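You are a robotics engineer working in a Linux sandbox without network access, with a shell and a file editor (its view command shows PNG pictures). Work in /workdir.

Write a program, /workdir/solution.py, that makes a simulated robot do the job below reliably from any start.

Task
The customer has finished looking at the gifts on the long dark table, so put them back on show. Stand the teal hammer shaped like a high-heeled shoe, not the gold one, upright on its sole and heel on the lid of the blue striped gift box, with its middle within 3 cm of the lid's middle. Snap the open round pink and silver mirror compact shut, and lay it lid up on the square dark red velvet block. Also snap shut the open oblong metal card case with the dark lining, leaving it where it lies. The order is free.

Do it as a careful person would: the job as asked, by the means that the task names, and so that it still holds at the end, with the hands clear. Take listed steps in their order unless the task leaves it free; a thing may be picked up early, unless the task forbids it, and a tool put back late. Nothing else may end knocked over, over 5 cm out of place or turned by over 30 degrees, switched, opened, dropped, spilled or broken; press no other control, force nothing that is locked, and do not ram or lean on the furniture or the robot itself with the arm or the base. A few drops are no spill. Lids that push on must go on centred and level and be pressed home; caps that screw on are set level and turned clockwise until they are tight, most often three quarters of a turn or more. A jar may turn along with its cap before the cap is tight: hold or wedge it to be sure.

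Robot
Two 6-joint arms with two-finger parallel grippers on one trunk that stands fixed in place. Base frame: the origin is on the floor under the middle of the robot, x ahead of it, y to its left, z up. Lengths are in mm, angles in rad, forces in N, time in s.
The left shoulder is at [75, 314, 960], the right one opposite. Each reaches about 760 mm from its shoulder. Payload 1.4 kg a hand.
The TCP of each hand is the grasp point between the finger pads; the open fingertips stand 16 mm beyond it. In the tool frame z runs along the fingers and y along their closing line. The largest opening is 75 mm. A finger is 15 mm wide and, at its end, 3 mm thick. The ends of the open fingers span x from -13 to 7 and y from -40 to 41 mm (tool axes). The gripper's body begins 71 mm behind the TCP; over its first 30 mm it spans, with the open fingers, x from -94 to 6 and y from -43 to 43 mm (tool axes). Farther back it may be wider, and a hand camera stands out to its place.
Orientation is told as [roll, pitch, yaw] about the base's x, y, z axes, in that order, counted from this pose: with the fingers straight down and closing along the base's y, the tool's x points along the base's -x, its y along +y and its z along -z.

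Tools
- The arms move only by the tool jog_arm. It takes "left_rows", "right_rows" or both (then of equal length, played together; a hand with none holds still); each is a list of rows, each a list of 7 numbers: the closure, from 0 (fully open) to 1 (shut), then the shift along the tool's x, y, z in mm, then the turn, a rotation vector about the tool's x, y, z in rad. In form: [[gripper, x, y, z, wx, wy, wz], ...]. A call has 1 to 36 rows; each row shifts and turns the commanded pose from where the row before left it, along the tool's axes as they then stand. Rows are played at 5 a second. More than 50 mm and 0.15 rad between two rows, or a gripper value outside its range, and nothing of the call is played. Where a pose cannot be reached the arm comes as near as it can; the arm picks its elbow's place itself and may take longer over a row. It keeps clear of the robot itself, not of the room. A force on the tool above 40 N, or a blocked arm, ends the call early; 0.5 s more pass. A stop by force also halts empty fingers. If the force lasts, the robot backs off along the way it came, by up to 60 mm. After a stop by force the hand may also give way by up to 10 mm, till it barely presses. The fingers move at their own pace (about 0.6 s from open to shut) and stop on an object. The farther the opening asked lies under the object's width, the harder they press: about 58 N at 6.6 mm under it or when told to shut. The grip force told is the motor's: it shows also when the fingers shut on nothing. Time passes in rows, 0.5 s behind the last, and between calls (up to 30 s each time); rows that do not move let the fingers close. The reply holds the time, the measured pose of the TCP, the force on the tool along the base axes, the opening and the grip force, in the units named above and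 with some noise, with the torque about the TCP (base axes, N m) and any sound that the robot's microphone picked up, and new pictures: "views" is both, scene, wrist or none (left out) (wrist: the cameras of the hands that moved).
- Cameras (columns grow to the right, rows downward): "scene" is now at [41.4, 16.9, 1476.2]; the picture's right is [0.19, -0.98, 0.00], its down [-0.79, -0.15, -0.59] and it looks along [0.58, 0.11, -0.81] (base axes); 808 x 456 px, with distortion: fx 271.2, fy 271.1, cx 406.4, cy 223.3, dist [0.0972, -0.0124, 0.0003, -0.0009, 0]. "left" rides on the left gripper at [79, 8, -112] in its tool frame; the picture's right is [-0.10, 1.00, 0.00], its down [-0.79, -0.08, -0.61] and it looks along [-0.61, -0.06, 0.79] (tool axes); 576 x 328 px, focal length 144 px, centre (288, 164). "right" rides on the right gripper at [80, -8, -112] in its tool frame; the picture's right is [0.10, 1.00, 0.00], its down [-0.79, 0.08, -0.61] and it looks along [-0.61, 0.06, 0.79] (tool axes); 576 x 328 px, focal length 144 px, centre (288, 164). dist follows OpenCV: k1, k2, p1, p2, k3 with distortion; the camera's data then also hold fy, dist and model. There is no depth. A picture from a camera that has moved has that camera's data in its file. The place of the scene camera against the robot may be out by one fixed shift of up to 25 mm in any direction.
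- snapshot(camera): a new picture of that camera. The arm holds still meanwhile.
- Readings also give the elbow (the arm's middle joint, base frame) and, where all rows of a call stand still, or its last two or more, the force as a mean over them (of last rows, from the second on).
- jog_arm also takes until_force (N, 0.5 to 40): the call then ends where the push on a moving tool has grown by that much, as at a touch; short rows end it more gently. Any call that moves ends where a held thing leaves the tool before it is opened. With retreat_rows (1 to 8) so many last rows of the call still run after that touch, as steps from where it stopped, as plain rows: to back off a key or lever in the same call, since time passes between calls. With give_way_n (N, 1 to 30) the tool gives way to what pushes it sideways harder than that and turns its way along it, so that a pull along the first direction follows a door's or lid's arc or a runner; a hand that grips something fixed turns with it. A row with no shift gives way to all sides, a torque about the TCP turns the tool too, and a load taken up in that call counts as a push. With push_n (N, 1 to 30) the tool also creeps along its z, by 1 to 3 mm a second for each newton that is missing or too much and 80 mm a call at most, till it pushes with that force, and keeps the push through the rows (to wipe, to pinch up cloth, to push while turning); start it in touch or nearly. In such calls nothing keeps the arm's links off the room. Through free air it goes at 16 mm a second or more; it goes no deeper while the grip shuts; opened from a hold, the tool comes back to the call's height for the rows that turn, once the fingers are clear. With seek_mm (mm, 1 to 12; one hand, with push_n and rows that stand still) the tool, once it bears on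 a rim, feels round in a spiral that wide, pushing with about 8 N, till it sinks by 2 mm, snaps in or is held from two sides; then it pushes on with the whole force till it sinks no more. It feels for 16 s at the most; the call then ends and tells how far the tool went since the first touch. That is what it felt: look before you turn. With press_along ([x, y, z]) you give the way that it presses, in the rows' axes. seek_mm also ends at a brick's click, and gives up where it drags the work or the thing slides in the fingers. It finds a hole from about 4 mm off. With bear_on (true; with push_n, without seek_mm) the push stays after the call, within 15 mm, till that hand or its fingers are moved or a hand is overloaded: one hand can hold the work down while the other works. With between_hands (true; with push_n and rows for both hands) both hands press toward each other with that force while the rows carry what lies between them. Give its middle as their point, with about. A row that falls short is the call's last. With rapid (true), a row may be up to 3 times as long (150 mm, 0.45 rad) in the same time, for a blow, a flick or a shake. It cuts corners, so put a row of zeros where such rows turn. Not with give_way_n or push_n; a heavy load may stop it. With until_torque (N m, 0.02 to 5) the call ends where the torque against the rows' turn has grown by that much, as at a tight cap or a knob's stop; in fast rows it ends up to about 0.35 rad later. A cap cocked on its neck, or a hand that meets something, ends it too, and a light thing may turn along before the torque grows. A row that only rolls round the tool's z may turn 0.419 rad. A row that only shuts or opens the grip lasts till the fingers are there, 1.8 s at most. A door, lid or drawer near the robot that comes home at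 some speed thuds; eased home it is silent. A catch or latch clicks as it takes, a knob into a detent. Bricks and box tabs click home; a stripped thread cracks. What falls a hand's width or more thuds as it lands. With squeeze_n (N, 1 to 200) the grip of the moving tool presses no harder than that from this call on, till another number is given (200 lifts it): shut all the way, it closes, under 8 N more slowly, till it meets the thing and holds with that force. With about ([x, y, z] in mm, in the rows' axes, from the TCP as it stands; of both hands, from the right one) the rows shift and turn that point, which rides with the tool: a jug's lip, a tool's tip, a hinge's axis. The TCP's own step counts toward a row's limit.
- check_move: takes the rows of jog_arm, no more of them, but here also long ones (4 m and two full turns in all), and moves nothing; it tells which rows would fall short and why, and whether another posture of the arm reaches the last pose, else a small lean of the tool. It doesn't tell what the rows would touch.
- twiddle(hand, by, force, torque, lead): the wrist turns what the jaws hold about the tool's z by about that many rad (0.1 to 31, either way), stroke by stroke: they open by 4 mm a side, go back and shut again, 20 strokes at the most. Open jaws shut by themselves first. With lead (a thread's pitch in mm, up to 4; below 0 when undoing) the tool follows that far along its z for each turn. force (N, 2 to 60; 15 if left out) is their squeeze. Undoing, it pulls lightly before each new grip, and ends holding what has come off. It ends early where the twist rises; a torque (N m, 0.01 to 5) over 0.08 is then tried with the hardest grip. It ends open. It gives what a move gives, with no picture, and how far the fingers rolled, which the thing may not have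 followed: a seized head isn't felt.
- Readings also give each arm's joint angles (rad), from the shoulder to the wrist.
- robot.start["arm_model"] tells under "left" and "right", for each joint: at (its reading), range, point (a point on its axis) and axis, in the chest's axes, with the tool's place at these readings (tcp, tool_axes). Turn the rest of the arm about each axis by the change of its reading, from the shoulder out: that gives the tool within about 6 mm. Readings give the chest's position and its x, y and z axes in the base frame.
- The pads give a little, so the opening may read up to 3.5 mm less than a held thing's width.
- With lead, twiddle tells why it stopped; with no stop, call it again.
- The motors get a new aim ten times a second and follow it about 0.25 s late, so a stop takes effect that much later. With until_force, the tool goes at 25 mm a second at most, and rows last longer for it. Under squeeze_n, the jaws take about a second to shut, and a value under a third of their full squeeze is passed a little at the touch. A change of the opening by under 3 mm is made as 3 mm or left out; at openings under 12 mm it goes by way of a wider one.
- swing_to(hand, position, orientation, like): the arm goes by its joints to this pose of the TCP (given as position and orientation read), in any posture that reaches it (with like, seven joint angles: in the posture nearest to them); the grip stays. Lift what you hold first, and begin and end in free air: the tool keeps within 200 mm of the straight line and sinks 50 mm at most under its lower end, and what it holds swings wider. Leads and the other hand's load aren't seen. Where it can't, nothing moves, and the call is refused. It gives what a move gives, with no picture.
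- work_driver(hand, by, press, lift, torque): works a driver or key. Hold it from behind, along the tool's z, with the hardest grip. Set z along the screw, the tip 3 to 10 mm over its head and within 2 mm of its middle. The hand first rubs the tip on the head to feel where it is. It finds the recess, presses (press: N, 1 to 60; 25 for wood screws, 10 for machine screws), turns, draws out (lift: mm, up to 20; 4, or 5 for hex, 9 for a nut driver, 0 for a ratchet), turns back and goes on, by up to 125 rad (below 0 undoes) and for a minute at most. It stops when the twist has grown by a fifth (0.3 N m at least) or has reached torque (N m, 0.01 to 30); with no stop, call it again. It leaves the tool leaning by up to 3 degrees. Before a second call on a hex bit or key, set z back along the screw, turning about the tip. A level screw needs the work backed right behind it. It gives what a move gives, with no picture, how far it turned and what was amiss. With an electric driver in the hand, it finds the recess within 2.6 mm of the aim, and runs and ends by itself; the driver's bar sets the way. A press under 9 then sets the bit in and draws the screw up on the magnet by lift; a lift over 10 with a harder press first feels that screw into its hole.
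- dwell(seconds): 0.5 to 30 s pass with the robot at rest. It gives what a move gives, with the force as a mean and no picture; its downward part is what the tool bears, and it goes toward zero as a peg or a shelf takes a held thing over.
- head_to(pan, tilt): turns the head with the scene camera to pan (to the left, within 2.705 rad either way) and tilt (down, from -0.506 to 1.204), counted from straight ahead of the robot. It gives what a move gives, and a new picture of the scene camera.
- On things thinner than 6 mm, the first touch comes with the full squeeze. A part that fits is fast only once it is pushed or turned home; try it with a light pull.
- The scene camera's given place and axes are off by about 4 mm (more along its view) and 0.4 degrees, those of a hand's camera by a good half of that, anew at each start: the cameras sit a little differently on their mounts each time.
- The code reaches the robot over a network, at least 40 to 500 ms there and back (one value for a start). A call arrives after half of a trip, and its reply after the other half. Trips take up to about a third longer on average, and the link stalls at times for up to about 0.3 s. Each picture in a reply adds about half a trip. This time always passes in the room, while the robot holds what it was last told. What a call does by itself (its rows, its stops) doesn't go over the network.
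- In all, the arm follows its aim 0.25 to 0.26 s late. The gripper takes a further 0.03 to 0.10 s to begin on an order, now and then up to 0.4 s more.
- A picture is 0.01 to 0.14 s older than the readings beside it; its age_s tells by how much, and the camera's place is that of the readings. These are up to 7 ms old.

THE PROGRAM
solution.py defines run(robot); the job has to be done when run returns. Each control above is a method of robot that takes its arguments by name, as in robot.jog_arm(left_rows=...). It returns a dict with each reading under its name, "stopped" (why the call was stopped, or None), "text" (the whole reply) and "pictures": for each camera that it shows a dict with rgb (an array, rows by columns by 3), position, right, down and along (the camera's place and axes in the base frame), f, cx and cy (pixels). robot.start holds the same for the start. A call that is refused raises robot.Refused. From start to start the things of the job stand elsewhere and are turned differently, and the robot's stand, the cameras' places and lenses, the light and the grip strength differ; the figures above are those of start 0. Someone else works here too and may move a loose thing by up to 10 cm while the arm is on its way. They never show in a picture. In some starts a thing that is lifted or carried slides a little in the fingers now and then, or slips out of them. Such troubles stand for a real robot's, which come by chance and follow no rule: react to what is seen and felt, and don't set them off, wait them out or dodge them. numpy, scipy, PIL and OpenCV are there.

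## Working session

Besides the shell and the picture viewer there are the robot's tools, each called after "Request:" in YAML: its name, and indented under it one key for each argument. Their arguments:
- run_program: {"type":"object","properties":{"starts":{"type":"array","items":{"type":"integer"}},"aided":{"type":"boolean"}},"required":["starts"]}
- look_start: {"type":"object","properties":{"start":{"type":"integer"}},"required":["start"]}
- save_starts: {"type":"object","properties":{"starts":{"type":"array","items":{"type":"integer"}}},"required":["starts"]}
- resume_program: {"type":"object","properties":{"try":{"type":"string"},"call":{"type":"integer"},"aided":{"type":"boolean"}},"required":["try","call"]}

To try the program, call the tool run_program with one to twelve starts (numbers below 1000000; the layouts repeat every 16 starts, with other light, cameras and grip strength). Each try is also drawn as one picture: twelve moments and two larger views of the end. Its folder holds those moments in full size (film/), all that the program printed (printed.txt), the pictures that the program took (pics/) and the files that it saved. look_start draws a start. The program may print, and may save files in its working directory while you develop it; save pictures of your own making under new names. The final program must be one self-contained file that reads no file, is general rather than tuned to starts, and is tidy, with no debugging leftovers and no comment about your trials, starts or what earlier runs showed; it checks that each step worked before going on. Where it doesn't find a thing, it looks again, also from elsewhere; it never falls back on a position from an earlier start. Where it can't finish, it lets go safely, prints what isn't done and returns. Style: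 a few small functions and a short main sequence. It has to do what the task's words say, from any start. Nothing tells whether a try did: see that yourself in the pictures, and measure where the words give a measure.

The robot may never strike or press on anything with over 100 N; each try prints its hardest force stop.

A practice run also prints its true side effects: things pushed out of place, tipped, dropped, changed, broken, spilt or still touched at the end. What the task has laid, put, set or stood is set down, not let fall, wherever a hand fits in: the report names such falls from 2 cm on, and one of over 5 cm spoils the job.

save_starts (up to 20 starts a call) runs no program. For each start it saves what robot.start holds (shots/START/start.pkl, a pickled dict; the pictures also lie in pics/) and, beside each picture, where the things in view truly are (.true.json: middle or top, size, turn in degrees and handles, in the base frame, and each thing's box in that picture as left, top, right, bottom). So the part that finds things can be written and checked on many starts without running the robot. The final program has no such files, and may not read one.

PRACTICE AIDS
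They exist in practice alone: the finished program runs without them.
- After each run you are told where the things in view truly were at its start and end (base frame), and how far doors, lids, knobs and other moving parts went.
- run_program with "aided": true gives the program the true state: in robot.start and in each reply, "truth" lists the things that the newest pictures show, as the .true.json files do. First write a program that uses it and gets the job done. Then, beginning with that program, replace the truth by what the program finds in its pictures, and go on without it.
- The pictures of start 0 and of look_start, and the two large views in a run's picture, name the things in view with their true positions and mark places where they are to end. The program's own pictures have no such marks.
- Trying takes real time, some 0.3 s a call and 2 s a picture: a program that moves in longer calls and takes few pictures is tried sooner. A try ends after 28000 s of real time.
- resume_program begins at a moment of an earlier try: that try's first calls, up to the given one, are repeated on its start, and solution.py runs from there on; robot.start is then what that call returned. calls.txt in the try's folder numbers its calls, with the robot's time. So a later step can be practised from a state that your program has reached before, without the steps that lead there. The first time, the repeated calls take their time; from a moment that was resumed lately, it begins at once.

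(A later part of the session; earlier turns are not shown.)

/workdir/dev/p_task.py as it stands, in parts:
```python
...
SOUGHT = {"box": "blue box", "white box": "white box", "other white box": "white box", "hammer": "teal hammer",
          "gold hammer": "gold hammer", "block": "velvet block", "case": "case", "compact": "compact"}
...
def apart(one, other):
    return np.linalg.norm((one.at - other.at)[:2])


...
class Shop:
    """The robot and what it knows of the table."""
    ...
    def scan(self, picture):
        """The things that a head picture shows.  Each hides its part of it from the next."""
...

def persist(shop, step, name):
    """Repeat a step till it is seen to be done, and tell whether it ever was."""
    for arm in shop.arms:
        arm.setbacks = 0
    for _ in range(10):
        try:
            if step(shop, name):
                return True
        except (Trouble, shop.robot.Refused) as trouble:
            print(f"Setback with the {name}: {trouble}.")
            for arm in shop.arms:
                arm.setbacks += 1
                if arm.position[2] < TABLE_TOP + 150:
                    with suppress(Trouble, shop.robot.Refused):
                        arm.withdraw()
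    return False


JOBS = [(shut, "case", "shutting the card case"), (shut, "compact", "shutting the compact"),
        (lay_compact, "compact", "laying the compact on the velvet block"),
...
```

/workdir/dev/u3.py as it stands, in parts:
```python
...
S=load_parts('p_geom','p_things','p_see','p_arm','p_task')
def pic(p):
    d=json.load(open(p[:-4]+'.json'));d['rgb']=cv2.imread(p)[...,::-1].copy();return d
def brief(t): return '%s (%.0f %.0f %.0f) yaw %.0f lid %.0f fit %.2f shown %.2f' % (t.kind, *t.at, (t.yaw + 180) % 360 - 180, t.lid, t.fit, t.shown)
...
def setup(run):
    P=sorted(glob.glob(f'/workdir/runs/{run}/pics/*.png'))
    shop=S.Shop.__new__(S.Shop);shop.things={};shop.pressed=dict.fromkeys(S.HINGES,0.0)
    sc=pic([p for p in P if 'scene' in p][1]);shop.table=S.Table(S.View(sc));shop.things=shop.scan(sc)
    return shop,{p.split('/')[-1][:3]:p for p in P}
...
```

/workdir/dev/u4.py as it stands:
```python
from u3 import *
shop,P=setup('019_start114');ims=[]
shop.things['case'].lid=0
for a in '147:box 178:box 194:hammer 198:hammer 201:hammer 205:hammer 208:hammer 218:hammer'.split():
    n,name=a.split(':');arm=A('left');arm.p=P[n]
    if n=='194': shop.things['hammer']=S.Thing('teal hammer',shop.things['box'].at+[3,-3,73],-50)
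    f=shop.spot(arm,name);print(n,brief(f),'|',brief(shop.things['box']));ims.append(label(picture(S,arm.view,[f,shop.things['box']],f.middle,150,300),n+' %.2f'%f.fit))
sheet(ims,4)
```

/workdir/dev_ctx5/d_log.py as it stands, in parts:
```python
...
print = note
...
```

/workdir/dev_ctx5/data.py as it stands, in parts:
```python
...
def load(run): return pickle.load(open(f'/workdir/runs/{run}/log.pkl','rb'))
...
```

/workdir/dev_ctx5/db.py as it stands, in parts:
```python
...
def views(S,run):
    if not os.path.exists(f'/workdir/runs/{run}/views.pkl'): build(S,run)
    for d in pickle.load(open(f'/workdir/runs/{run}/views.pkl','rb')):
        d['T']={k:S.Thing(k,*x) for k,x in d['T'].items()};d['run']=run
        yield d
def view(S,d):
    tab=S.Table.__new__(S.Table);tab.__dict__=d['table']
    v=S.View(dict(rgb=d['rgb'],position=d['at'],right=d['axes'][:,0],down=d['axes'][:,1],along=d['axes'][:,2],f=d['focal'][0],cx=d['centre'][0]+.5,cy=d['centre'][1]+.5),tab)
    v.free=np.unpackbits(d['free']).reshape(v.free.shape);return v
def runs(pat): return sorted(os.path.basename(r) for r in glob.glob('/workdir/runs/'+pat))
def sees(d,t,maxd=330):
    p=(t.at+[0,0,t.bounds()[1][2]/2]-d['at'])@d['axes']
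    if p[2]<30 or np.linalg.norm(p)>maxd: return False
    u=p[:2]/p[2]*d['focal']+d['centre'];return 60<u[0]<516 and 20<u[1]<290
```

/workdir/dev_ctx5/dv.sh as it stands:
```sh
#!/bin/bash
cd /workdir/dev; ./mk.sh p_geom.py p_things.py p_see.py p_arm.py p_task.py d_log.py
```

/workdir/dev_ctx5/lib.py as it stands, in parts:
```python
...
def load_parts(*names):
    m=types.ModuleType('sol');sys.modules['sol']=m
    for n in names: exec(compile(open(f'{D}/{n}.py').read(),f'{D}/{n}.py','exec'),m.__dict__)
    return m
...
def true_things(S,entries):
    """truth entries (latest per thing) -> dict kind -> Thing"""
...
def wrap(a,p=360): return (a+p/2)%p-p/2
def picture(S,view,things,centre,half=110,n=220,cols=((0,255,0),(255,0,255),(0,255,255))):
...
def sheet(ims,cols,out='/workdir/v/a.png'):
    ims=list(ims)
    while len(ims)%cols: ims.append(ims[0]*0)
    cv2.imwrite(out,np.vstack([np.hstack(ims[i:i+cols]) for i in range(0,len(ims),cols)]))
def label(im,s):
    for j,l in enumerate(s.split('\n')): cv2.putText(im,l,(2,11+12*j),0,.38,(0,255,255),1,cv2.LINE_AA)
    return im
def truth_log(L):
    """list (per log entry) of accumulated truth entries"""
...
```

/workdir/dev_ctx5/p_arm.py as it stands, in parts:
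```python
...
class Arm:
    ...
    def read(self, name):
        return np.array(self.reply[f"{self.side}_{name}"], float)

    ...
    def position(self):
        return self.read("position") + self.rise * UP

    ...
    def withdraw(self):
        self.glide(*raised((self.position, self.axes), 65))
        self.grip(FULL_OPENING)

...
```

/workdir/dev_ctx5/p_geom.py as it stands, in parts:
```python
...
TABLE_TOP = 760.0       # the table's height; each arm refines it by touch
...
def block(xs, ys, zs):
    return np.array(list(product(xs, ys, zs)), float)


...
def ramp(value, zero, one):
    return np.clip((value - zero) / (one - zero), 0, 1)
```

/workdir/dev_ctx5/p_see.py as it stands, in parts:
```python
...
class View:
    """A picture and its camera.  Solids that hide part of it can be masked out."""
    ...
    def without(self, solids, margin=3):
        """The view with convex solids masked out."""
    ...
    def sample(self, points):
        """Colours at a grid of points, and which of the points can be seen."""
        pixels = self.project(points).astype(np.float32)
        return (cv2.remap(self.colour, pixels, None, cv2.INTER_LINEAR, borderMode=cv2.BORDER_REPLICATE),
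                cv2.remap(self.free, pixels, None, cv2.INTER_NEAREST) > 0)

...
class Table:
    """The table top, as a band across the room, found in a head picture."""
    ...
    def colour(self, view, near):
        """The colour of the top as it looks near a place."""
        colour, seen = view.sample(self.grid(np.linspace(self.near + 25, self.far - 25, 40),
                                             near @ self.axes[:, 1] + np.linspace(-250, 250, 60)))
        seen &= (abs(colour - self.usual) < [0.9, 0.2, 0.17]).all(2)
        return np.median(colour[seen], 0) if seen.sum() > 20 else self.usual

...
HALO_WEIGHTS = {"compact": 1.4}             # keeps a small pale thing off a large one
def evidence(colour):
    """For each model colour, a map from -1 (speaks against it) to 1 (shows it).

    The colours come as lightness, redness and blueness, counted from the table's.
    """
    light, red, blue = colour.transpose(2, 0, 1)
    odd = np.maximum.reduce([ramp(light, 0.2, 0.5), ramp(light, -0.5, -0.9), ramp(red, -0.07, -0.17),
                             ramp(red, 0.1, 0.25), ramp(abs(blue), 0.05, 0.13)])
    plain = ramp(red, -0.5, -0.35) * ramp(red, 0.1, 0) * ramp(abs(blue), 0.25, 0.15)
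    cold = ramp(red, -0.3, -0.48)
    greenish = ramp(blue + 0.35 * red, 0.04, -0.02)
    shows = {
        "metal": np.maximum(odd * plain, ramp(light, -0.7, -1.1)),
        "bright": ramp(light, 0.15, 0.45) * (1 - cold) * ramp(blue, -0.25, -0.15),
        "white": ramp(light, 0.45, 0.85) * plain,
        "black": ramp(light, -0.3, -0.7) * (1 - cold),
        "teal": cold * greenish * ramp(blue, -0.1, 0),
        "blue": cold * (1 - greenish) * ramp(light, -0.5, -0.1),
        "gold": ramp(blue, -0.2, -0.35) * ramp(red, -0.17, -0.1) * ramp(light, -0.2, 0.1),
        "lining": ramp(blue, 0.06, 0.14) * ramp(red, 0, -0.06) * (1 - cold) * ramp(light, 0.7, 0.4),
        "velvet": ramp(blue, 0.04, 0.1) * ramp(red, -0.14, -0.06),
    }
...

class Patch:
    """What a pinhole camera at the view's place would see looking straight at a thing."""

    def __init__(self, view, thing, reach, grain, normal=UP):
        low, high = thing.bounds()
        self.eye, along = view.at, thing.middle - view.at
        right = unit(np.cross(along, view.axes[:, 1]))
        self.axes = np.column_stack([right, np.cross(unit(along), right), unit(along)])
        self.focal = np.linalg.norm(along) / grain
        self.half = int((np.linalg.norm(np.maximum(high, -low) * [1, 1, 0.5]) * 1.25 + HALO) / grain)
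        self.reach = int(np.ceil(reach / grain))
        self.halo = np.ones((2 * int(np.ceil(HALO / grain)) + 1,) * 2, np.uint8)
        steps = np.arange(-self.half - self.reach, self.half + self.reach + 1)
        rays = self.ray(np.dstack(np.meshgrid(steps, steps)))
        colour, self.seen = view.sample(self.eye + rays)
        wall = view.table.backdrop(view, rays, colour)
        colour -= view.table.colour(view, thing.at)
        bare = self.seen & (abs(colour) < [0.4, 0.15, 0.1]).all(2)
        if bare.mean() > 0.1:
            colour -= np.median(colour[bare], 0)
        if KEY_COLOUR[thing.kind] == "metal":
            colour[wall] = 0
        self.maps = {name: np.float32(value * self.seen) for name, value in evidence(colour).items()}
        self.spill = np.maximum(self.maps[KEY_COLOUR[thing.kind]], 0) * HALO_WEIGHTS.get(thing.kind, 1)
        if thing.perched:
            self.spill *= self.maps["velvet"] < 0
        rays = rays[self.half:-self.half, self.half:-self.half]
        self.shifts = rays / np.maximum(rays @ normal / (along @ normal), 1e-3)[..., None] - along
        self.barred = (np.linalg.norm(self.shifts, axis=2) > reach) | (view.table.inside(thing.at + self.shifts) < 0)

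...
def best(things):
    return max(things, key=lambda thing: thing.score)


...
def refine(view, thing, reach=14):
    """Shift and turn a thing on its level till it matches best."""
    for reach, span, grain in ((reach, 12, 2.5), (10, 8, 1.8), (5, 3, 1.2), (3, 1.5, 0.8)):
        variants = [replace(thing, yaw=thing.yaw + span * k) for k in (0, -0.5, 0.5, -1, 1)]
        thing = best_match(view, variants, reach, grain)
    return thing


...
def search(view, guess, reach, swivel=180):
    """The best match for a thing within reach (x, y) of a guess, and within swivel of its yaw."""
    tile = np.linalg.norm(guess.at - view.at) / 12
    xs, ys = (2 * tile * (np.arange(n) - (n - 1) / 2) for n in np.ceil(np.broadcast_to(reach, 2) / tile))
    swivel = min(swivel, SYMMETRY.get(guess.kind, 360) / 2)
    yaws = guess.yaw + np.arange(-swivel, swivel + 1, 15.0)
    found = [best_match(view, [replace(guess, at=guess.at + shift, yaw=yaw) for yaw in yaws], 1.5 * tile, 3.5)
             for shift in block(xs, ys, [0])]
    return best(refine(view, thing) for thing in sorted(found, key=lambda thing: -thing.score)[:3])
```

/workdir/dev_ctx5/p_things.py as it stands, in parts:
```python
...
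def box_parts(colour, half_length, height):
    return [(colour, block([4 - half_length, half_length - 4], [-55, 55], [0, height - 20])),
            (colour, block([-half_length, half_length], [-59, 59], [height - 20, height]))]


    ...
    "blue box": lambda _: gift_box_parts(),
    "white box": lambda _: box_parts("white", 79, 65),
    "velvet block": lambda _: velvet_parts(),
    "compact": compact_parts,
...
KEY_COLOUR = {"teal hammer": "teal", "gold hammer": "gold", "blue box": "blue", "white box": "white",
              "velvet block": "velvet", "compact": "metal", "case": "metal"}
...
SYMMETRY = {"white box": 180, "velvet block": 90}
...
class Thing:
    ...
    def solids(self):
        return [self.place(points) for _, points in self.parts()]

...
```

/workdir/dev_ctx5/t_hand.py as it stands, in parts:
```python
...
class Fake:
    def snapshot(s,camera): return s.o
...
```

View /workdir/v/a.png

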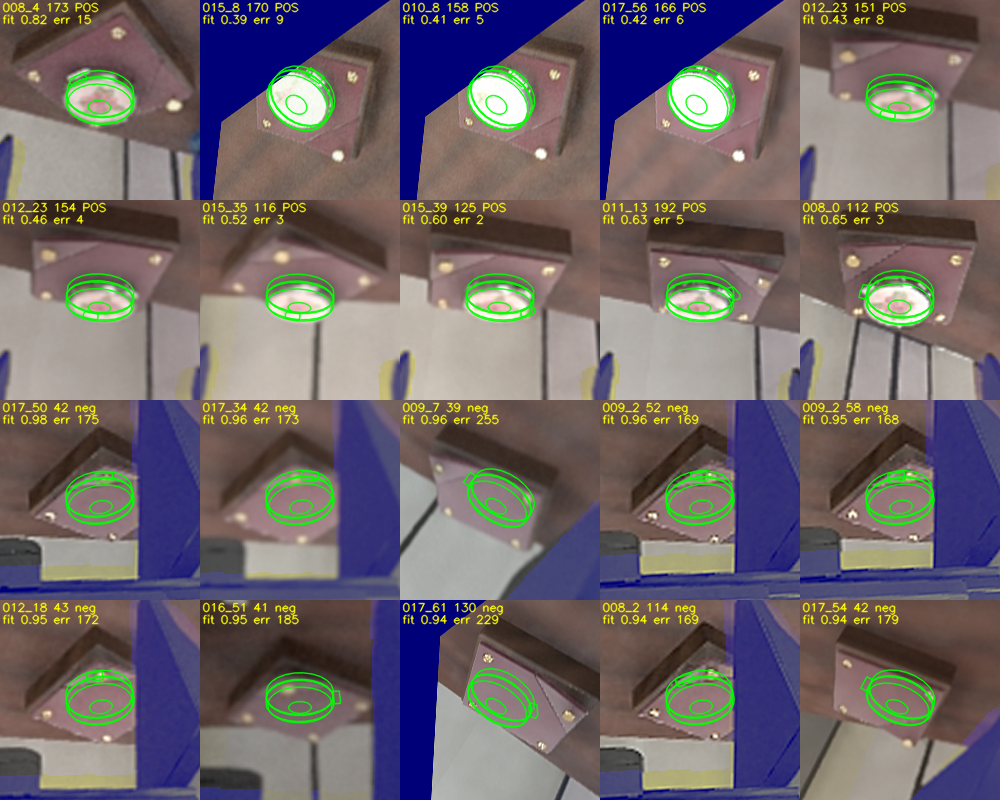

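```bash
cd /workdir/dev; python3 - <<'E'
s=open('p_see.py').read()
old='''        if KEY_COLOUR[thing.kind] == "metal":
            colour[wall] = 0
        self.maps = {name: np.float32(value * self.seen) for name, value in evidence(colour).items()}
        self.spill = np.maximum(self.maps[KEY_COLOUR[thing.kind]], 0) * HALO_WEIGHTS.get(thing.kind, 1)
        if thing.perched:
            self.spill *= self.maps["velvet"] < 0
'''
new='''        if KEY_COLOUR[thing.kind] == "metal":
            colour[wall | (thing.perched and like_velvet(colour, self.seen))] = 0
        self.maps = {name: np.float32(value * self.seen) for name, value in evidence(colour).items()}
        self.spill = np.maximum(self.maps[KEY_COLOUR[thing.kind]], 0) * HALO_WEIGHTS.get(thing.kind, 1)
'''
assert old in s
s=s.replace(old,new)
s=s.replace('''class Patch:
''','''def like_velvet(colour, seen):
    """Which colours are those of the velvet, whose sheen looks pale pink from a low angle."""
    velvet = colour[seen & (evidence(colour)["velvet"] > 0)]
    return len(velvet) > 0 and (abs(colour - np.median(velvet, 0)) < [0.3, 0.12, 0.12]).all(2)


class Patch:
''')
open('p_see.py','w').write(s)
E
time OMP_NUM_THREADS=1 python3 b1.py c 2
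```

```text
pos 86 fit pct [0.38 0.41 0.6  0.77] err pct [ 4.  9. 11. 16.] bad 1
neg 207 fit pct [0.   0.   0.   0.22] >.3: 0 >.2: 1
real	1m45.935s
user	3m29.192s
sys	0m0.646s
```

View /workdir/v/a.png

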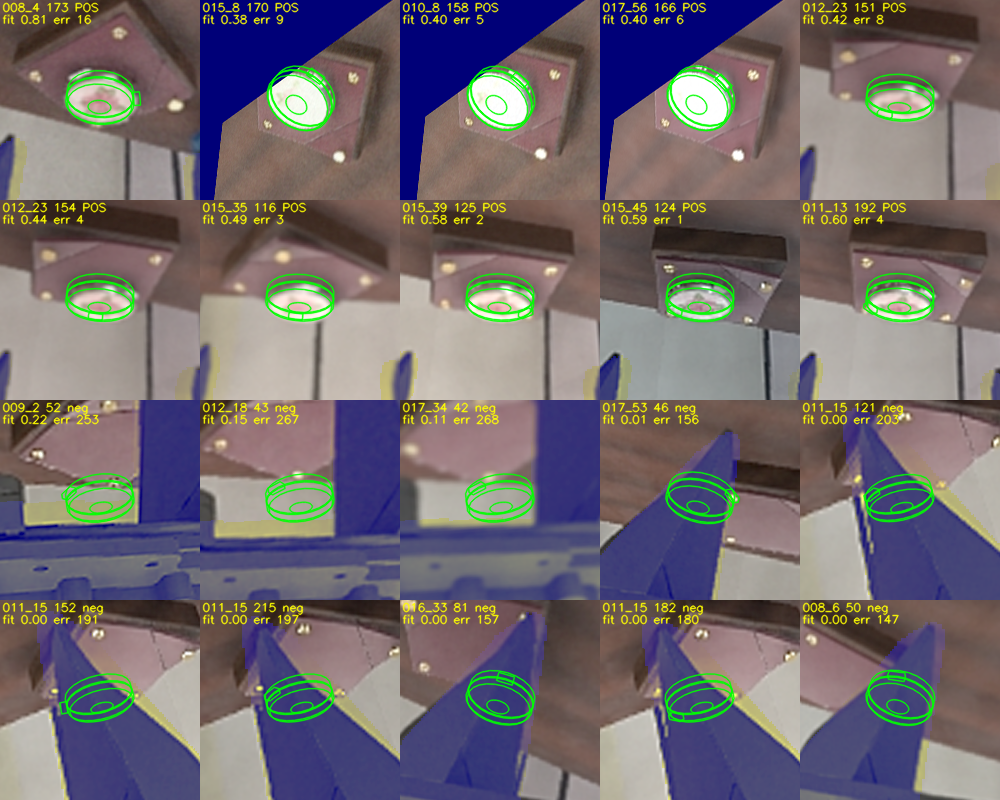

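```bash
cd /workdir/dev; time OMP_NUM_THREADS=1 python3 b1.py h 6
```

```text
pos 62 fit pct [0.39 0.42 0.44 0.52] err pct [  4.  10. 173. 182.] bad 4
neg 99 fit pct [0.   0.04 0.15 0.36] >.3: 1 >.2: 1
real	1m31.903s
user	2m59.271s
sys	0m2.676s
```

View /workdir/v/a.png

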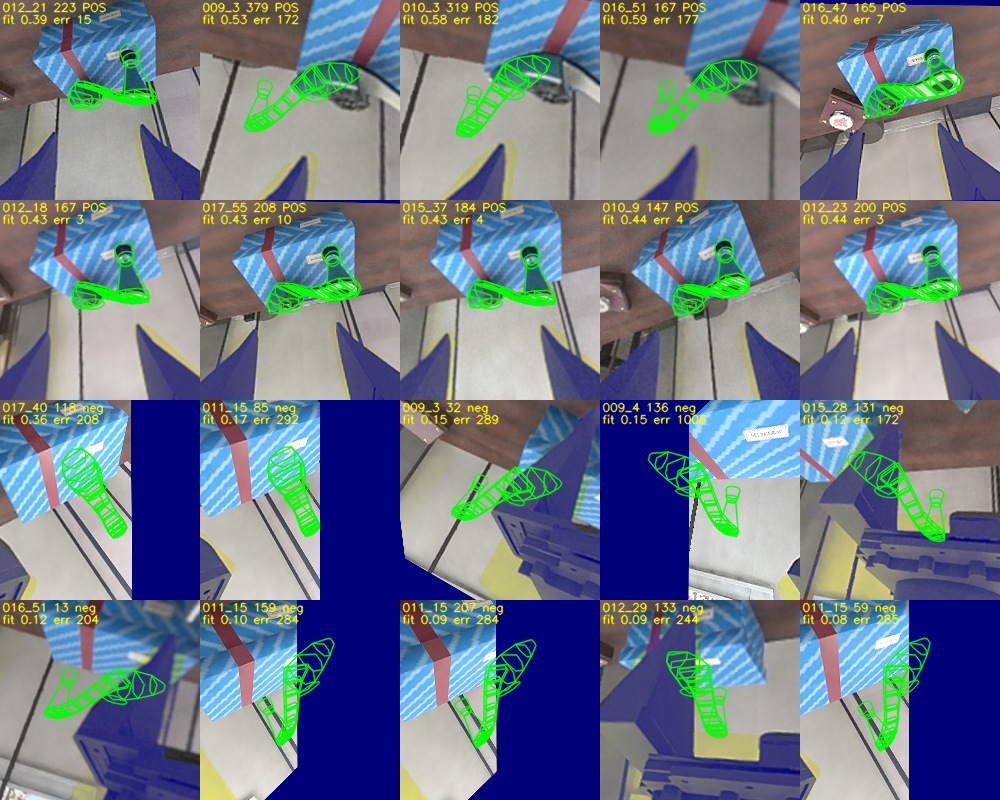

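```bash
cd /workdir/dev; cp p_see.py p_see.bak; python3 - <<'E'
s=open('p_see.py').read()
old='''        if KEY_COLOUR[thing.kind] == "metal":
            colour[wall | (thing.perched and like_velvet(colour, self.seen))] = 0
'''
new='''        colour[wall | (thing.perched and like_velvet(colour, self.seen))] = 0
'''
assert old in s
open('p_see.py','w').write(s.replace(old,new))
E
OMP_NUM_THREADS=1 python3 b1.py h 6; cp ../v/a.png ../v/b.png; cp p_see.py p_see.v1; python3 - <<'E'
s=open('p_see.bak').read()
old='''        self.spill = np.maximum(self.maps'''
new='''        self.maps["white"][wall] = 0
        self.spill = np.maximum(self.maps'''
assert old in s
open('p_see.py','w').write(s.replace(old,new))
E
OMP_NUM_THREADS=1 python3 b1.py h 6; cp p_see.py p_see.v3; head -c 1500 t7.py; echo; head -c 1500 t10.py
```

```text
pos 62 fit pct [0.26 0.29 0.34 0.46] err pct [  5.  10. 130. 150.] bad 6
neg 99 fit pct [0.   0.02 0.08 0.15] >.3: 0 >.2: 0
pos 62 fit pct [0.33 0.4  0.43 0.5 ] err pct [ 4.  9. 12. 16.] bad 1
neg 99 fit pct [0.   0.02 0.09 0.15] >.3: 0 >.2: 0
# head survey test
import db,time;from lib import *
S=load_parts('p_geom','p_things','p_see','p_arm','p_task')
for run in db.runs(sys.argv[1]):
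    L=load(run);TL=truth_log(L)
    for i,(n,k,o) in enumerate(L):
        if n!='head_to' or (len(sys.argv)>2)!=(i>12): continue
        T=true_things(S,TL[i]);sh=S.Shop.__new__(S.Shop);p=o['pictures']['scene'];sh.table=S.Table(S.View(p))
        sh.things={};sh.pressed={k:T[k].lid==0 for k in("case","compact")};t0=time.time();F=sh.scan(p)
        print(run,i,'%.0fs'%(time.time()-t0),end=' ')
        for name,kind in S.SOUGHT.items():
            f=F.get(name)
            if f is None: print('|',name,'-',end=' ')
            elif kind in T: print('|',name[:4],*(f.at-T[kind].at).round(0).astype(int)[:2+int(abs(f.at[2]-T[kind].at[2])>3)],round(wrap(f.yaw-T[kind].yaw,S.SYMMETRY.get(kind,360))),'%.2f'%f.fit,end=' ')
            else: print('| w',*f.at[:2].round(0).astype(int),'%.2f'%f.fit,end=' ')
        print(flush=True)

# lid states
import db;from lib import *
S=load_parts('p_geom','p_things','p_see','p_arm')
for run in [x for p in sys.argv[1:] for x in db.runs(p)]:
  N={n[0]:n for n in pickle.load(open(f'../runs/{run}/notes.pkl','rb'))};cnt={}
  for d in db.views(S,run):
    if d['i'] not in N or N[d['i']][2]!='compact': continue
    t=d['T']['compact'];key=(t.lid,t.at[2]);cnt[key]=cnt.get(key,0)+1
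    if cnt[key]>3 or t.at[2]>770 or not db.sees(d,t): continue
    v=db.view(S,d);F=[S.search(v,S.replace(t,lid=l,at=np.r_[t.at[:2],760 if t.at[2]<780 else 790]),30) for l in S.LID_ANGLES];b=S.best(F)
    print(run,d['i'],t.lid,t.at[2],'|',*['%d %.2f,'%(f.score,f.fit) for f in F],'->',b.lid,(b.at-t.at)[:2].round(),round(wrap(b.yaw-t.yaw)),'' if abs(b.lid-t.lid)<30 else 'WRONG')
```

View /workdir/v/b.png

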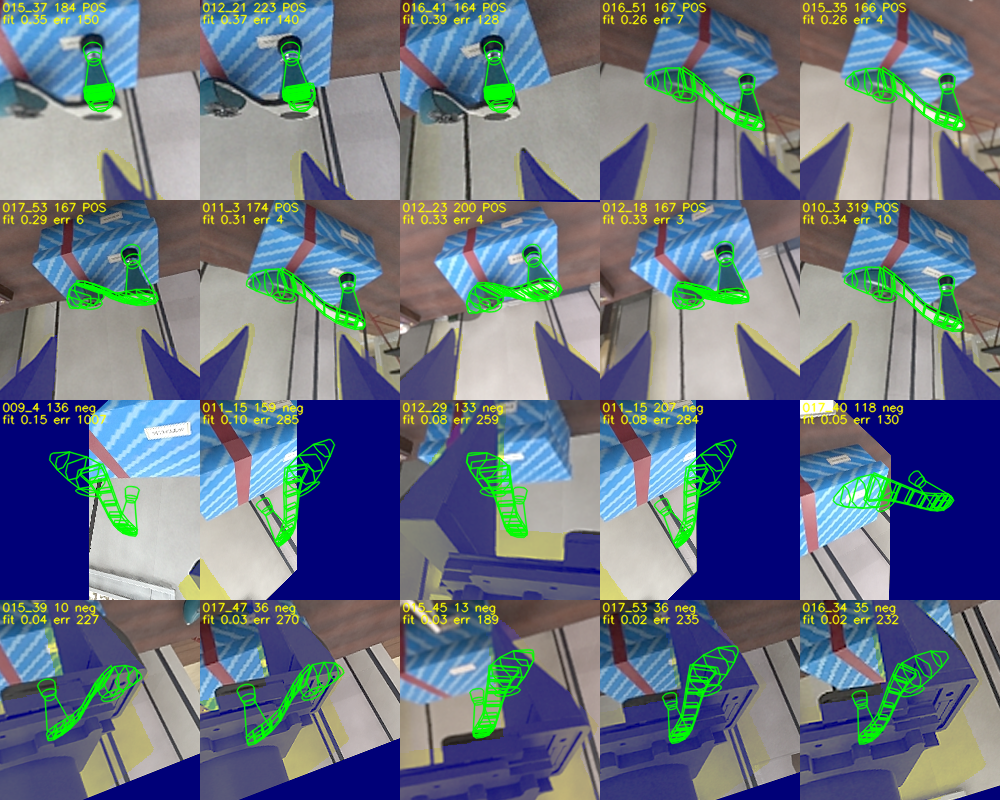

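```bash
cd /workdir/dev; cp p_see.v3 p_see.py; python3 u4.py | cut -c1-70; python3 u3.py 019_start219 012:case 046:case 056:compact 090:compact 094:compact 122:compact 219:block 230:compact | tail -8; cat > u5.py <<'E'
from u3 import *
for run,n,pr in(('019_start219','225',dict(case=1,compact=0)),('019_start219','373',dict(case=1,compact=0)),('019_start114','213',dict(case=1,compact=1))):
    shop,P=setup(run);shop.things={};shop.pressed=pr;print(run,n)
    for t in shop.scan(pic(P[n])).values(): print('  ',brief(t))
E
python3 u5.py
```

```text
147 blue box (609 89 760) yaw -90 lid 0 fit 0.73 shown 1.00 | blue box
178 blue box (611 91 760) yaw -91 lid 0 fit 0.50 shown 0.99 | blue box
194 teal hammer (615 83 833) yaw -44 lid 0 fit 0.45 shown 1.00 | blue 
198 teal hammer (620 80 833) yaw -44 lid 0 fit 0.50 shown 1.00 | blue 
201 teal hammer (543 156 760) yaw -106 lid 0 fit 0.00 shown 0.00 | blu
205 teal hammer (530 151 760) yaw -106 lid 0 fit 0.00 shown 0.00 | blu
208 teal hammer (619 85 833) yaw -43 lid 0 fit 0.39 shown 1.00 | blue 
218 teal hammer (618 85 833) yaw -44 lid 0 fit 0.42 shown 1.00 | blue 
012 case (521 70 760) yaw -91 lid 100 fit 0.71 shown 0.99
046 case (528 71 760) yaw 93 lid 0 fit 0.82 shown 1.00
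056 compact (613 -143 760) yaw 110 lid 100 fit 0.73 shown 0.99
090 compact (613 -100 760) yaw 87 lid 35 fit 0.80 shown 1.00
094 compact (613 -102 760) yaw 91 lid 35 fit 0.76 shown 1.00
122 compact (610 -100 760) yaw 87 lid 55 fit 0.77 shown 1.00
219 velvet block (695 -288 760) yaw 52 lid 0 fit 0.69 shown 1.00
230 compact (610 -90 760) yaw 87 lid 55 fit 0.83 shown 1.00
019_start219 225
   blue box (674 94 760) yaw -90 lid 0 fit 0.85 shown 1.00
   white box (544 -511 760) yaw -89 lid 0 fit 0.63 shown 1.00
   white box (677 720 760) yaw 83 lid 0 fit 0.49 shown 1.00
   teal hammer (535 392 760) yaw 0 lid 0 fit 0.65 shown 1.00
   gold hammer (637 461 760) yaw -1 lid 0 fit 0.47 shown 1.00
   velvet block (679 -274 760) yaw -40 lid 0 fit 0.67 shown 1.00
   case (516 94 760) yaw -91 lid 0 fit 0.70 shown 1.00
   compact (525 714 760) yaw 50 lid 100 fit 0.83 shown 1.00
019_start219 373
   blue box (674 94 760) yaw -90 lid 0 fit 0.85 shown 1.00
   white box (544 -511 760) yaw -89 lid 0 fit 0.63 shown 1.00
   white box (679 719 760) yaw -94 lid 0 fit 0.48 shown 1.00
   teal hammer (535 391 760) yaw -1 lid 0 fit 0.65 shown 1.00
   gold hammer (637 461 760) yaw -1 lid 0 fit 0.46 shown 1.00
   velvet block (679 -274 760) yaw -40 lid 0 fit 0.67 shown 1.00
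   case (515 93 760) yaw -91 lid 0 fit 0.69 shown 1.00
   compact (525 714 760) yaw 50 lid 100 fit 0.83 shown 1.00
019_start114 213
   blue box (594 76 760) yaw -91 lid 0 fit 0.58 shown 1.00
   white box (478 -526 760) yaw -89 lid 0 fit 0.65 shown 1.00
   white box (635 710 760) yaw -1 lid 0 fit 0.50 shown 1.00
   teal hammer (602 69 833) yaw -45 lid 0 fit 0.48 shown 1.00
   gold hammer (558 444 760) yaw -1 lid 0 fit 0.51 shown 1.00
   velvet block (570 -188 760) yaw -24 lid 0 fit 0.31 shown 1.00
   case (436 77 760) yaw -91 lid 0 fit 0.64 shown 1.00
   compact (585 -181 790) yaw 32 lid 0 fit 0.80 shown 1.00
```

```bash
cd /workdir/dev; cat > u6.py <<'E'
from u3 import *
shop,P=setup('019_start219');v=S.View(pic(P['225']),shop.table);ims=[]
for at,lid,yaw in(((525,714,760),100,50),((596,-95,760),100,100),((596,-95,760),55,100),((596,-95,760),35,100),((596,-95,760),0,100)):
    f=S.search(v,S.Thing('compact',np.array(at,float),yaw,lid),30);print(brief(f),f.score)
    ims.append(label(picture(S,v,[f],f.middle,130,260),'%d %.2f'%(f.score,f.fit)))
v=S.View(pic(P['007']),shop.table)
for at,lid,yaw in(((525,714,760),100,50),((599,-131,760),100,100)):
    f=S.search(v,S.Thing('compact',np.array(at,float),yaw,lid),30);print(brief(f),f.score)
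    ims.append(label(picture(S,v,[f],f.middle,130,260),'%d %.2f'%(f.score,f.fit)))
sheet(ims,4)
E
python3 u6.py
```

```text
compact (521 743 760) yaw 53 lid 100 fit 0.84 shown 1.00 1580.0809
compact (603 -98 760) yaw -14 lid 100 fit 0.49 shown 1.00 1195.0286
compact (594 -90 760) yaw 88 lid 55 fit 0.48 shown 1.00 1987.1768
compact (597 -94 760) yaw 106 lid 35 fit 0.60 shown 1.00 2431.3748
compact (613 -106 760) yaw 128 lid 0 fit 0.21 shown 1.00 786.6038
compact (492 728 760) yaw 56 lid 100 fit 0.88 shown 1.00 1621.1001
compact (599 -130 760) yaw 109 lid 100 fit 0.79 shown 1.00 3326.595
```

View /workdir/v/a.png

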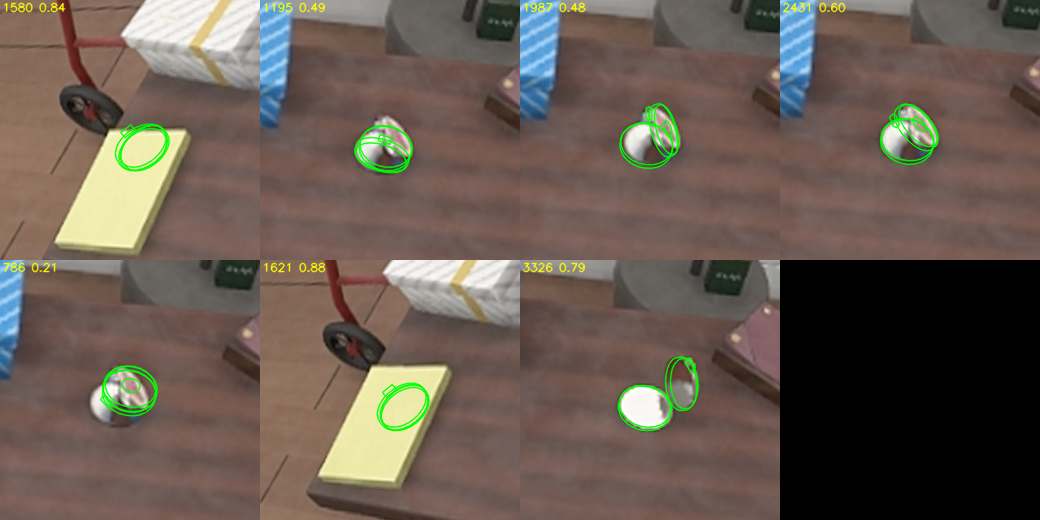

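```bash
cd /workdir/dev; cat > b2.py <<'E'
# b2.py pattern... : head scan, true score against best rival
import db;from lib import *
from multiprocessing import Pool
S=load_parts('p_geom','p_things','p_see','p_arm','p_task')
def one(run):
    L=load(run);TL=truth_log(L);i=[j for j,(n,k,o) in enumerate(L) if n=='head_to'][0]
    T=true_things(S,TL[i]);sh=S.Shop.__new__(S.Shop);p=L[i][2]['pictures']['scene'];sh.table=S.Table(S.View(p))
    sh.things={};sh.pressed=dict(case=0,compact=0);F=sh.scan(p)
    v=S.View(p,sh.table).without([s for t in F.values() for s in t.solids()],1);out={}
    for name in NAMES:
        kind=S.SOUGHT[name];f=F.get(name)
        for lid in ((100.,0.) if name in S.HINGES else (0.,)):
            r=S.search(v,S.Thing(kind,sh.table.middle,lid=lid),(190,850))
            out[name,lid]=(f.score if f else 0,f.fit if f else 0,S.apart(f,T[kind]) if f and kind in T else -1,r.score,r.fit,*r.at[:2])
    pad=[t for t in TL[i] if t['name']=='order pad']
    c=v.sample(np.array([[pad[0]['centre']]],float))[0][0,0]-sh.table.colour(v,np.array(pad[0]['centre'],float)) if pad else np.zeros(3)
    return out,c
NAMES=sys.argv[1].split(',')
if __name__=='__main__':
    R=[r for p in sys.argv[2:] for r in db.runs(p)]
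    with Pool(2) as p: O=p.map(one,R,1)
    C=np.array([c for o,c in O if c.any()]);print('pad',C.min(0).round(2),C.max(0).round(2))
    for k in O[0][0]:
        A=np.array([o[k] for o,c in O]);print(k,'true score min',np.sort(A[:,0])[:3].round(),'fit min',A[:,1].min().round(2),'err max',A[:,2].max().round())
        for j in np.argsort(-A[:,3])[:4]: print('    rival',R[j],'%d fit %.2f at %d %d'%tuple(A[j,3:]),'true %d'%A[j,0])
E
time OMP_NUM_THREADS=1 python3 b2.py compact,case,block '016*' '017*'
```

```text
pad [ 0.86 -0.28 -0.32] [ 0.99 -0.25 -0.19]
('compact', 100.0) true score min [2124. 2375. 2851.] fit min 0.67 err max 29.0
    rival 016_start42 1700 fit 0.90 at 494 767 true 2123
    rival 017_start61 1685 fit 0.89 at 501 735 true 3149
    rival 016_start61 1685 fit 0.89 at 501 735 true 3152
    rival 016_start46 1661 fit 0.86 at 540 740 true 3241
('compact', 0.0) true score min [2124. 2375. 2851.] fit min 0.67 err max 29.0
    rival 016_start51 863 fit 0.34 at 683 658 true 3426
    rival 017_start61 721 fit 0.29 at 683 671 true 3149
    rival 016_start61 719 fit 0.29 at 683 673 true 3152
    rival 017_start53 526 fit 0.21 at 697 630 true 3050
('case', 100.0) true score min [7394. 7399. 7427.] fit min 0.68 err max 29.0
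    rival 016_start61 4416 fit 0.50 at 528 759 true 7398
    rival 017_start61 4416 fit 0.50 at 528 759 true 7393
    rival 017_start55 3360 fit 0.36 at 776 241 true 7674
    rival 017_start47 3353 fit 0.35 at 693 233 true 8264
('case', 0.0) true score min [7394. 7399. 7427.] fit min 0.68 err max 29.0
    rival 016_start61 4845 fit 0.57 at 493 755 true 7398
    rival 017_start61 4825 fit 0.57 at 493 755 true 7393
    rival 017_start48 3319 fit 0.38 at 456 748 true 8249
    rival 016_start46 3065 fit 0.36 at 456 773 true 7667
('block', 0.0) true score min [7346. 7451. 7565.] fit min 0.62 err max 27.0
    rival 016_start33 777 fit 0.10 at 683 -871 true 9454
    rival 017_start50 532 fit 0.07 at 672 -909 true 8382
    rival 016_start61 488 fit 0.07 at 739 -904 true 7823
    rival 017_start61 488 fit 0.07 at 739 -904 true 7826
real	3m47.265s
user	7m26.805s
sys	0m1.173s
```

```bash
cd /workdir/dev; python3 - <<'E'
s=open('p_see.py').read()
old=s[s.index("    odd = np.maximum.reduce"):s.index("    plain = ")]
new='''    yellow = ramp(blue, -0.09, -0.17) * ramp(light, 0.5, 0.8)
    odd = (1 - yellow) * np.maximum.reduce([ramp(light, 0.2, 0.5), ramp(light, -0.5, -0.9), ramp(red, -0.07, -0.17),
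                                            ramp(red, 0.1, 0.25), ramp(abs(blue), 0.05, 0.13)])
'''
s=s.replace(old,new)
old='''"bright": ramp(light, 0.15, 0.45) * (1 - cold) * ramp(blue, -0.25, -0.15),'''
assert old in s
s=s.replace(old,'''"bright": ramp(light, 0.15, 0.45) * (1 - cold) * (1 - yellow) * ramp(blue, -0.25, -0.15),''')
open('p_see.py','w').write(s)
E
cp ../dev_ctx5/p_see.py p_see_old.py
cat > b3.py <<'E'
# b3.py pattern... : hand views, old against new matching, from near the truth
import db;from lib import *
from multiprocessing import Pool
O=load_parts('p_geom','p_things','p_see_old','p_arm','p_task');S=load_parts('p_geom','p_things','p_see','p_arm','p_task')
def one(run):
    N={n[0]:n for n in pickle.load(open(f'../runs/{run}/notes.pkl','rb'))};out=[]
    for d in db.views(S,run):
        if d['i'] not in N: continue
        kind=S.SOUGHT[N[d['i']][2]];t=d['T'].get(kind)
        if t is None or not db.sees(d,t): continue
        row=[]
        for M in(O,S):
            f=M.search(db.view(M,d),M.Thing(kind,t.at+[5,-5,0],t.yaw+5,t.lid),30);row+=[f.fit,S.apart(f,t),abs(wrap(f.yaw-t.yaw,S.SYMMETRY.get(kind,360)))]
        out.append((f"{kind} {t.lid>0} {t.at[2]>770}",run,d['i'],row))
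    return out
if __name__=='__main__':
    with Pool(2) as p: R=sum(p.map(one,[r for p in sys.argv[1:] for r in db.runs(p)],1),[])
    for k in sorted({r[0] for r in R}):
        Q=[r for r in R if r[0]==k];A=np.array([r[3] for r in Q]);j=(A[:,3]-A[:,0]).argmin()
        print(k,len(Q),'fit min/med old %.2f %.2f new %.2f %.2f'%(A[:,0].min(),np.median(A[:,0]),A[:,3].min(),np.median(A[:,3])),'err max %.0f %.0f'%(A[:,1].max(),A[:,4].max()),'worst drop',Q[j][1],Q[j][2],A[j].round(2)[[0,3]])
E
(OMP_NUM_THREADS=1 python3 b2.py compact,case '016*' '017*'; OMP_NUM_THREADS=1 python3 b3.py '016*' '017*') 2>&1
```

```text
pad [ 0.86 -0.28 -0.32] [ 0.99 -0.25 -0.19]
('compact', 100.0) true score min [2124. 2375. 2851.] fit min 0.67 err max 29.0
    rival 017_start61 1668 fit 0.56 at 677 668 true 3149
    rival 016_start61 1666 fit 0.56 at 677 668 true 3152
    rival 016_start51 1593 fit 0.55 at 677 655 true 3426
    rival 017_start55 1440 fit 0.32 at 774 257 true 3836
('compact', 0.0) true score min [2124. 2375. 2851.] fit min 0.67 err max 29.0
    rival 016_start51 865 fit 0.34 at 683 658 true 3426
    rival 017_start61 722 fit 0.29 at 683 671 true 3149
    rival 016_start61 720 fit 0.29 at 683 671 true 3152
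    rival 017_start53 525 fit 0.21 at 697 630 true 3050
('case', 100.0) true score min [7406. 7411. 7427.] fit min 0.68 err max 29.0
    rival 017_start55 3360 fit 0.36 at 776 241 true 7674
    rival 017_start47 3353 fit 0.35 at 693 233 true 8264
    rival 017_start56 3067 fit 0.31 at 701 249 true 7520
    rival 016_start47 3001 fit 0.30 at 693 233 true 8279
('case', 0.0) true score min [7406. 7411. 7427.] fit min 0.68 err max 29.0
    rival 016_start61 2566 fit 0.39 at 693 692 true 7410
    rival 017_start61 2566 fit 0.39 at 693 692 true 7405
    rival 016_start51 2375 fit 0.36 at 693 679 true 8111
    rival 017_start40 1555 fit 0.23 at 616 718 true 7598
blue box False False 48 fit min/med old 0.50 0.71 new 0.50 0.71 err max 43 43 worst drop 016_start33 133 [0.85 0.85]
case False False 24 fit min/med old 0.68 0.75 new 0.68 0.74 err max 15 15 worst drop 017_start47 36 [0.73 0.72]
case True False 24 fit min/med old 0.68 0.84 new 0.68 0.84 err max 14 14 worst drop 016_start33 10 [0.88 0.88]
compact False False 54 fit min/med old 0.69 0.85 new 0.68 0.84 err max 18 18 worst drop 017_start61 126 [0.9  0.87]
compact False True 24 fit min/med old 0.68 0.82 new 0.65 0.78 err max 24 24 worst drop 017_start61 199 [0.77 0.69]
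compact True False 35 fit min/med old 0.50 0.82 new 0.50 0.82 err max 14 14 worst drop 016_start40 75 [0.82 0.82]
teal hammer False False 25 fit min/med old 0.54 0.70 new 0.54 0.70 err max 7 7 worst drop 017_start52 130 [0.71 0.71]
teal hammer False True 22 fit min/med old 0.43 0.50 new 0.39 0.49 err max 92 27 worst drop 016_start51 167 [0.49 0.4 ]
velvet block False False 48 fit min/med old 0.44 0.69 new 0.44 0.69 err max 21 21 worst drop 016_start61 104 [0.62 0.61]
```

```bash
cd /workdir/dev; cat > u7.py <<'E'
import db;from lib import *
S=load_parts('p_geom','p_things','p_see','p_arm','p_task');ims=[]
for run,at in(('017_start61',(677,668)),('016_start51',(677,655)),('017_start55',(774,257)),('016_start42',(495,-114))):
    L=load(run);i=[j for j,(n,k,o) in enumerate(L) if n=='head_to'][0];sh=S.Shop.__new__(S.Shop);p=L[i][2]['pictures']['scene'];sh.table=S.Table(S.View(p))
    sh.things={};sh.pressed=dict(case=0,compact=0);F=sh.scan(p);print(run,sh.table.near,sh.table.far,[(n,t.at[:2].round().tolist(),round(t.yaw),round(float(t.fit),2)) for n,t in F.items() if 'white' in n])
    v=S.View(p,sh.table).without([s for n,t in F.items() if n!='compact' for s in t.solids()],1)
    f=S.search(v,S.Thing('compact',np.array([*at,760.]),lid=100.),30)
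    ims.append(label(picture(S,v,[f],f.middle,170,320),'%d %.2f'%(f.score,f.fit)))
sheet(ims,4)
E
python3 u7.py
```

```text
017_start61 429.0 801.0 [('white box', [604.0, -508.0], -88, 0.67), ('other white box', [746.0, 735.0], -78, 0.47)]
016_start51 432.0 807.0 [('white box', [608.0, -518.0], -88, 0.69), ('other white box', [746.0, 720.0], -77, 0.45)]
017_start55 396.0 780.0 [('white box', [575.0, -474.0], -88, 0.66), ('other white box', [692.0, 756.0], 85, 0.49)]
016_start42 399.0 774.0 [('white box', [567.0, -489.0], -89, 0.62), ('other white box', [708.0, 743.0], 88, 0.53)]
```

View /workdir/v/a.png

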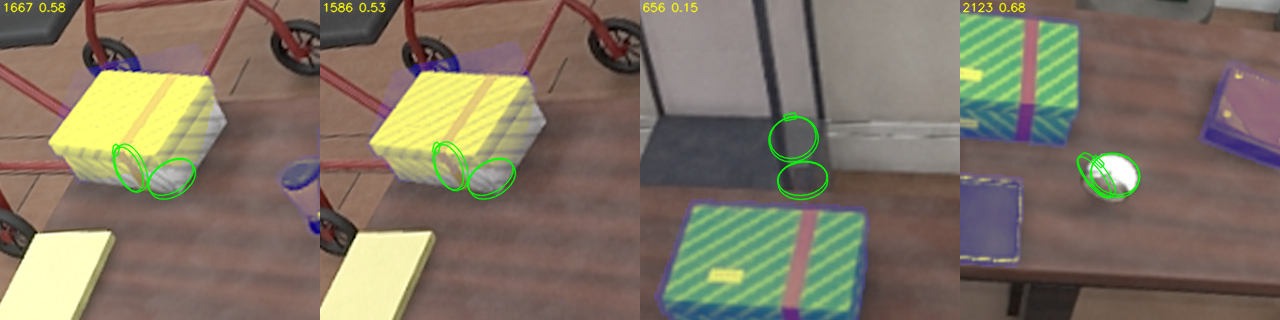

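```bash
cd /workdir/dev; python3 - <<'E'
s=open('p_things.py').read()
old='''    "white box": lambda _: box_parts("white", 79, 65),
'''
new='''    "white box": lambda _: box_parts("metal", 79, 65) + [("white", block([-79, 79], [-59, 59], [65]))],
'''
assert old in s
open('p_things.py','w').write(s.replace(old,new))
E
python3 u7.py; OMP_NUM_THREADS=1 python3 b2.py "compact,case" '016*' '017*'
```

```text
017_start61 429.0 801.0 [('white box', [603.0, -507.0], -88, 0.98), ('other white box', [720.0, 718.0], -98, 0.87)]
016_start51 432.0 807.0 [('white box', [607.0, -517.0], -88, 0.99), ('other white box', [719.0, 703.0], 82, 0.85)]
017_start55 396.0 780.0 [('white box', [573.0, -473.0], -88, 0.99), ('other white box', [678.0, 742.0], -98, 0.87)]
016_start42 399.0 774.0 [('white box', [565.0, -488.0], -89, 0.98), ('other white box', [696.0, 736.0], -98, 0.88)]
pad [ 0.85 -0.28 -0.32] [ 0.98 -0.25 -0.19]
('compact', 100.0) true score min [2124. 2375. 2851.] fit min 0.67 err max 29.0
    rival 017_start47 1618 fit 0.40 at 529 792 true 2876
    rival 017_start49 1503 fit 0.37 at 520 786 true 3331
    rival 016_start47 1458 fit 0.36 at 529 790 true 2851
    rival 017_start55 1440 fit 0.32 at 774 257 true 3836
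('compact', 0.0) true score min [2124. 2375. 2851.] fit min 0.67 err max 29.0
    rival 017_start50 114 fit 0.05 at 478 -812 true 3078
    rival 016_start42 63 fit 0.02 at 424 -783 true 2123
    rival 016_start46 24 fit 0.01 at 587 152 true 3241
    rival 016_start38 22 fit 0.01 at 480 243 true 3098
('case', 100.0) true score min [7406. 7411. 7427.] fit min 0.68 err max 29.0
    rival 017_start55 3360 fit 0.36 at 776 241 true 7674
    rival 017_start47 3353 fit 0.35 at 693 233 true 8264
    rival 017_start56 3067 fit 0.31 at 701 249 true 7520
    rival 016_start47 3001 fit 0.30 at 693 233 true 8279
('case', 0.0) true score min [7406. 7411. 7427.] fit min 0.68 err max 29.0
    rival 016_start51 413 fit 0.06 at 808 -334 true 8111
    rival 017_start48 322 fit 0.05 at 348 -826 true 8249
    rival 016_start38 232 fit 0.03 at 611 108 true 8288
    rival 017_start52 210 fit 0.03 at 619 120 true 8187
```

View /workdir/v/a.png

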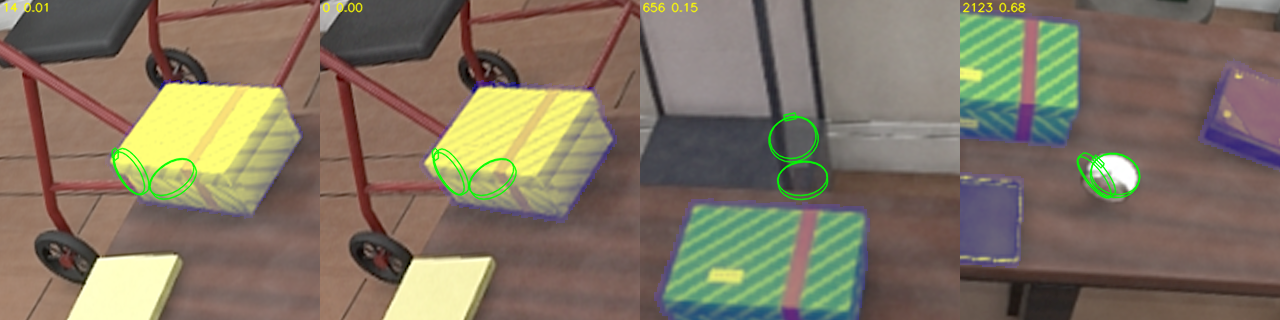

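```bash
cd /workdir/dev; python3 - <<'E'
s=open('p_see.py').read()
old='''    return best(refine(view, thing) for thing in sorted(found, key=lambda thing: -thing.score)[:3])'''
new='''    found = [refine(view, thing) for thing in sorted(found, key=lambda thing: -thing.score)[:3]]
    return max(found, key=lambda thing: thing.score * abs(thing.fit))'''
assert old in s
open('p_see.py','w').write(s.replace(old,new))
s=open('p_task.py').read()
i=s.index("def persist(");j=s.index("JOBS = [")
s=s[:i]+'''def recover(shop, name):
    """Get the hands clear after a setback.  After every third one the thing is searched for afresh."""
    for arm in shop.arms:
        arm.setbacks += 1
        if arm.setbacks % 3 == 0:
            shop.things.pop(name, None)
        if arm.position[2] < TABLE_TOP + 150:
            with suppress(Trouble, shop.robot.Refused):
                arm.withdraw()


def persist(shop, step, name):
    """Repeat a step till it is seen to be done, and tell whether it ever was."""
    for arm in shop.arms:
        arm.setbacks = 0
    for _ in range(10):
        try:
            if step(shop, name):
                return True
        except (Trouble, shop.robot.Refused) as trouble:
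            print(f"Setback with the {name}: {trouble}.")
            recover(shop, name)
    return False


'''+s[j:]
open('p_task.py','w').write(s)
E
cat > ../solution.py <<'E'
def run(robot):
    s = robot.start
    print(s["time"], s["right_position"], s["right_orientation"], s["right_width"])
    robot.snapshot(camera="right")
E
sed -n 50,82p ../runs/019_start219/calls.txt | cut -d' ' -f1,2 | tr '\n' ';'; sed -n 52,53p ../runs/019_start219/calls.txt
```

```text
50 123.1;51 123.8;52 125.5;53 127.1;54 128.2;55 129.4;56 130.8;57 132.0;58 133.4;59 134.6;60 135.5;61 136.5;62 137.5;63 138.5;64 139.5;65 140.4;66 141.4;67 142.4;68 144.4;69 145.8;70 147.5;71 150.6;72 151.5;73 152.3;74 178.7;75 179.7;76 180.5;77 183.7;78 184.7;79 185.4;80 187.6;81 188.6;82 191.7;52 125.5 s jog_arm
53 127.1 s jog_arm
```

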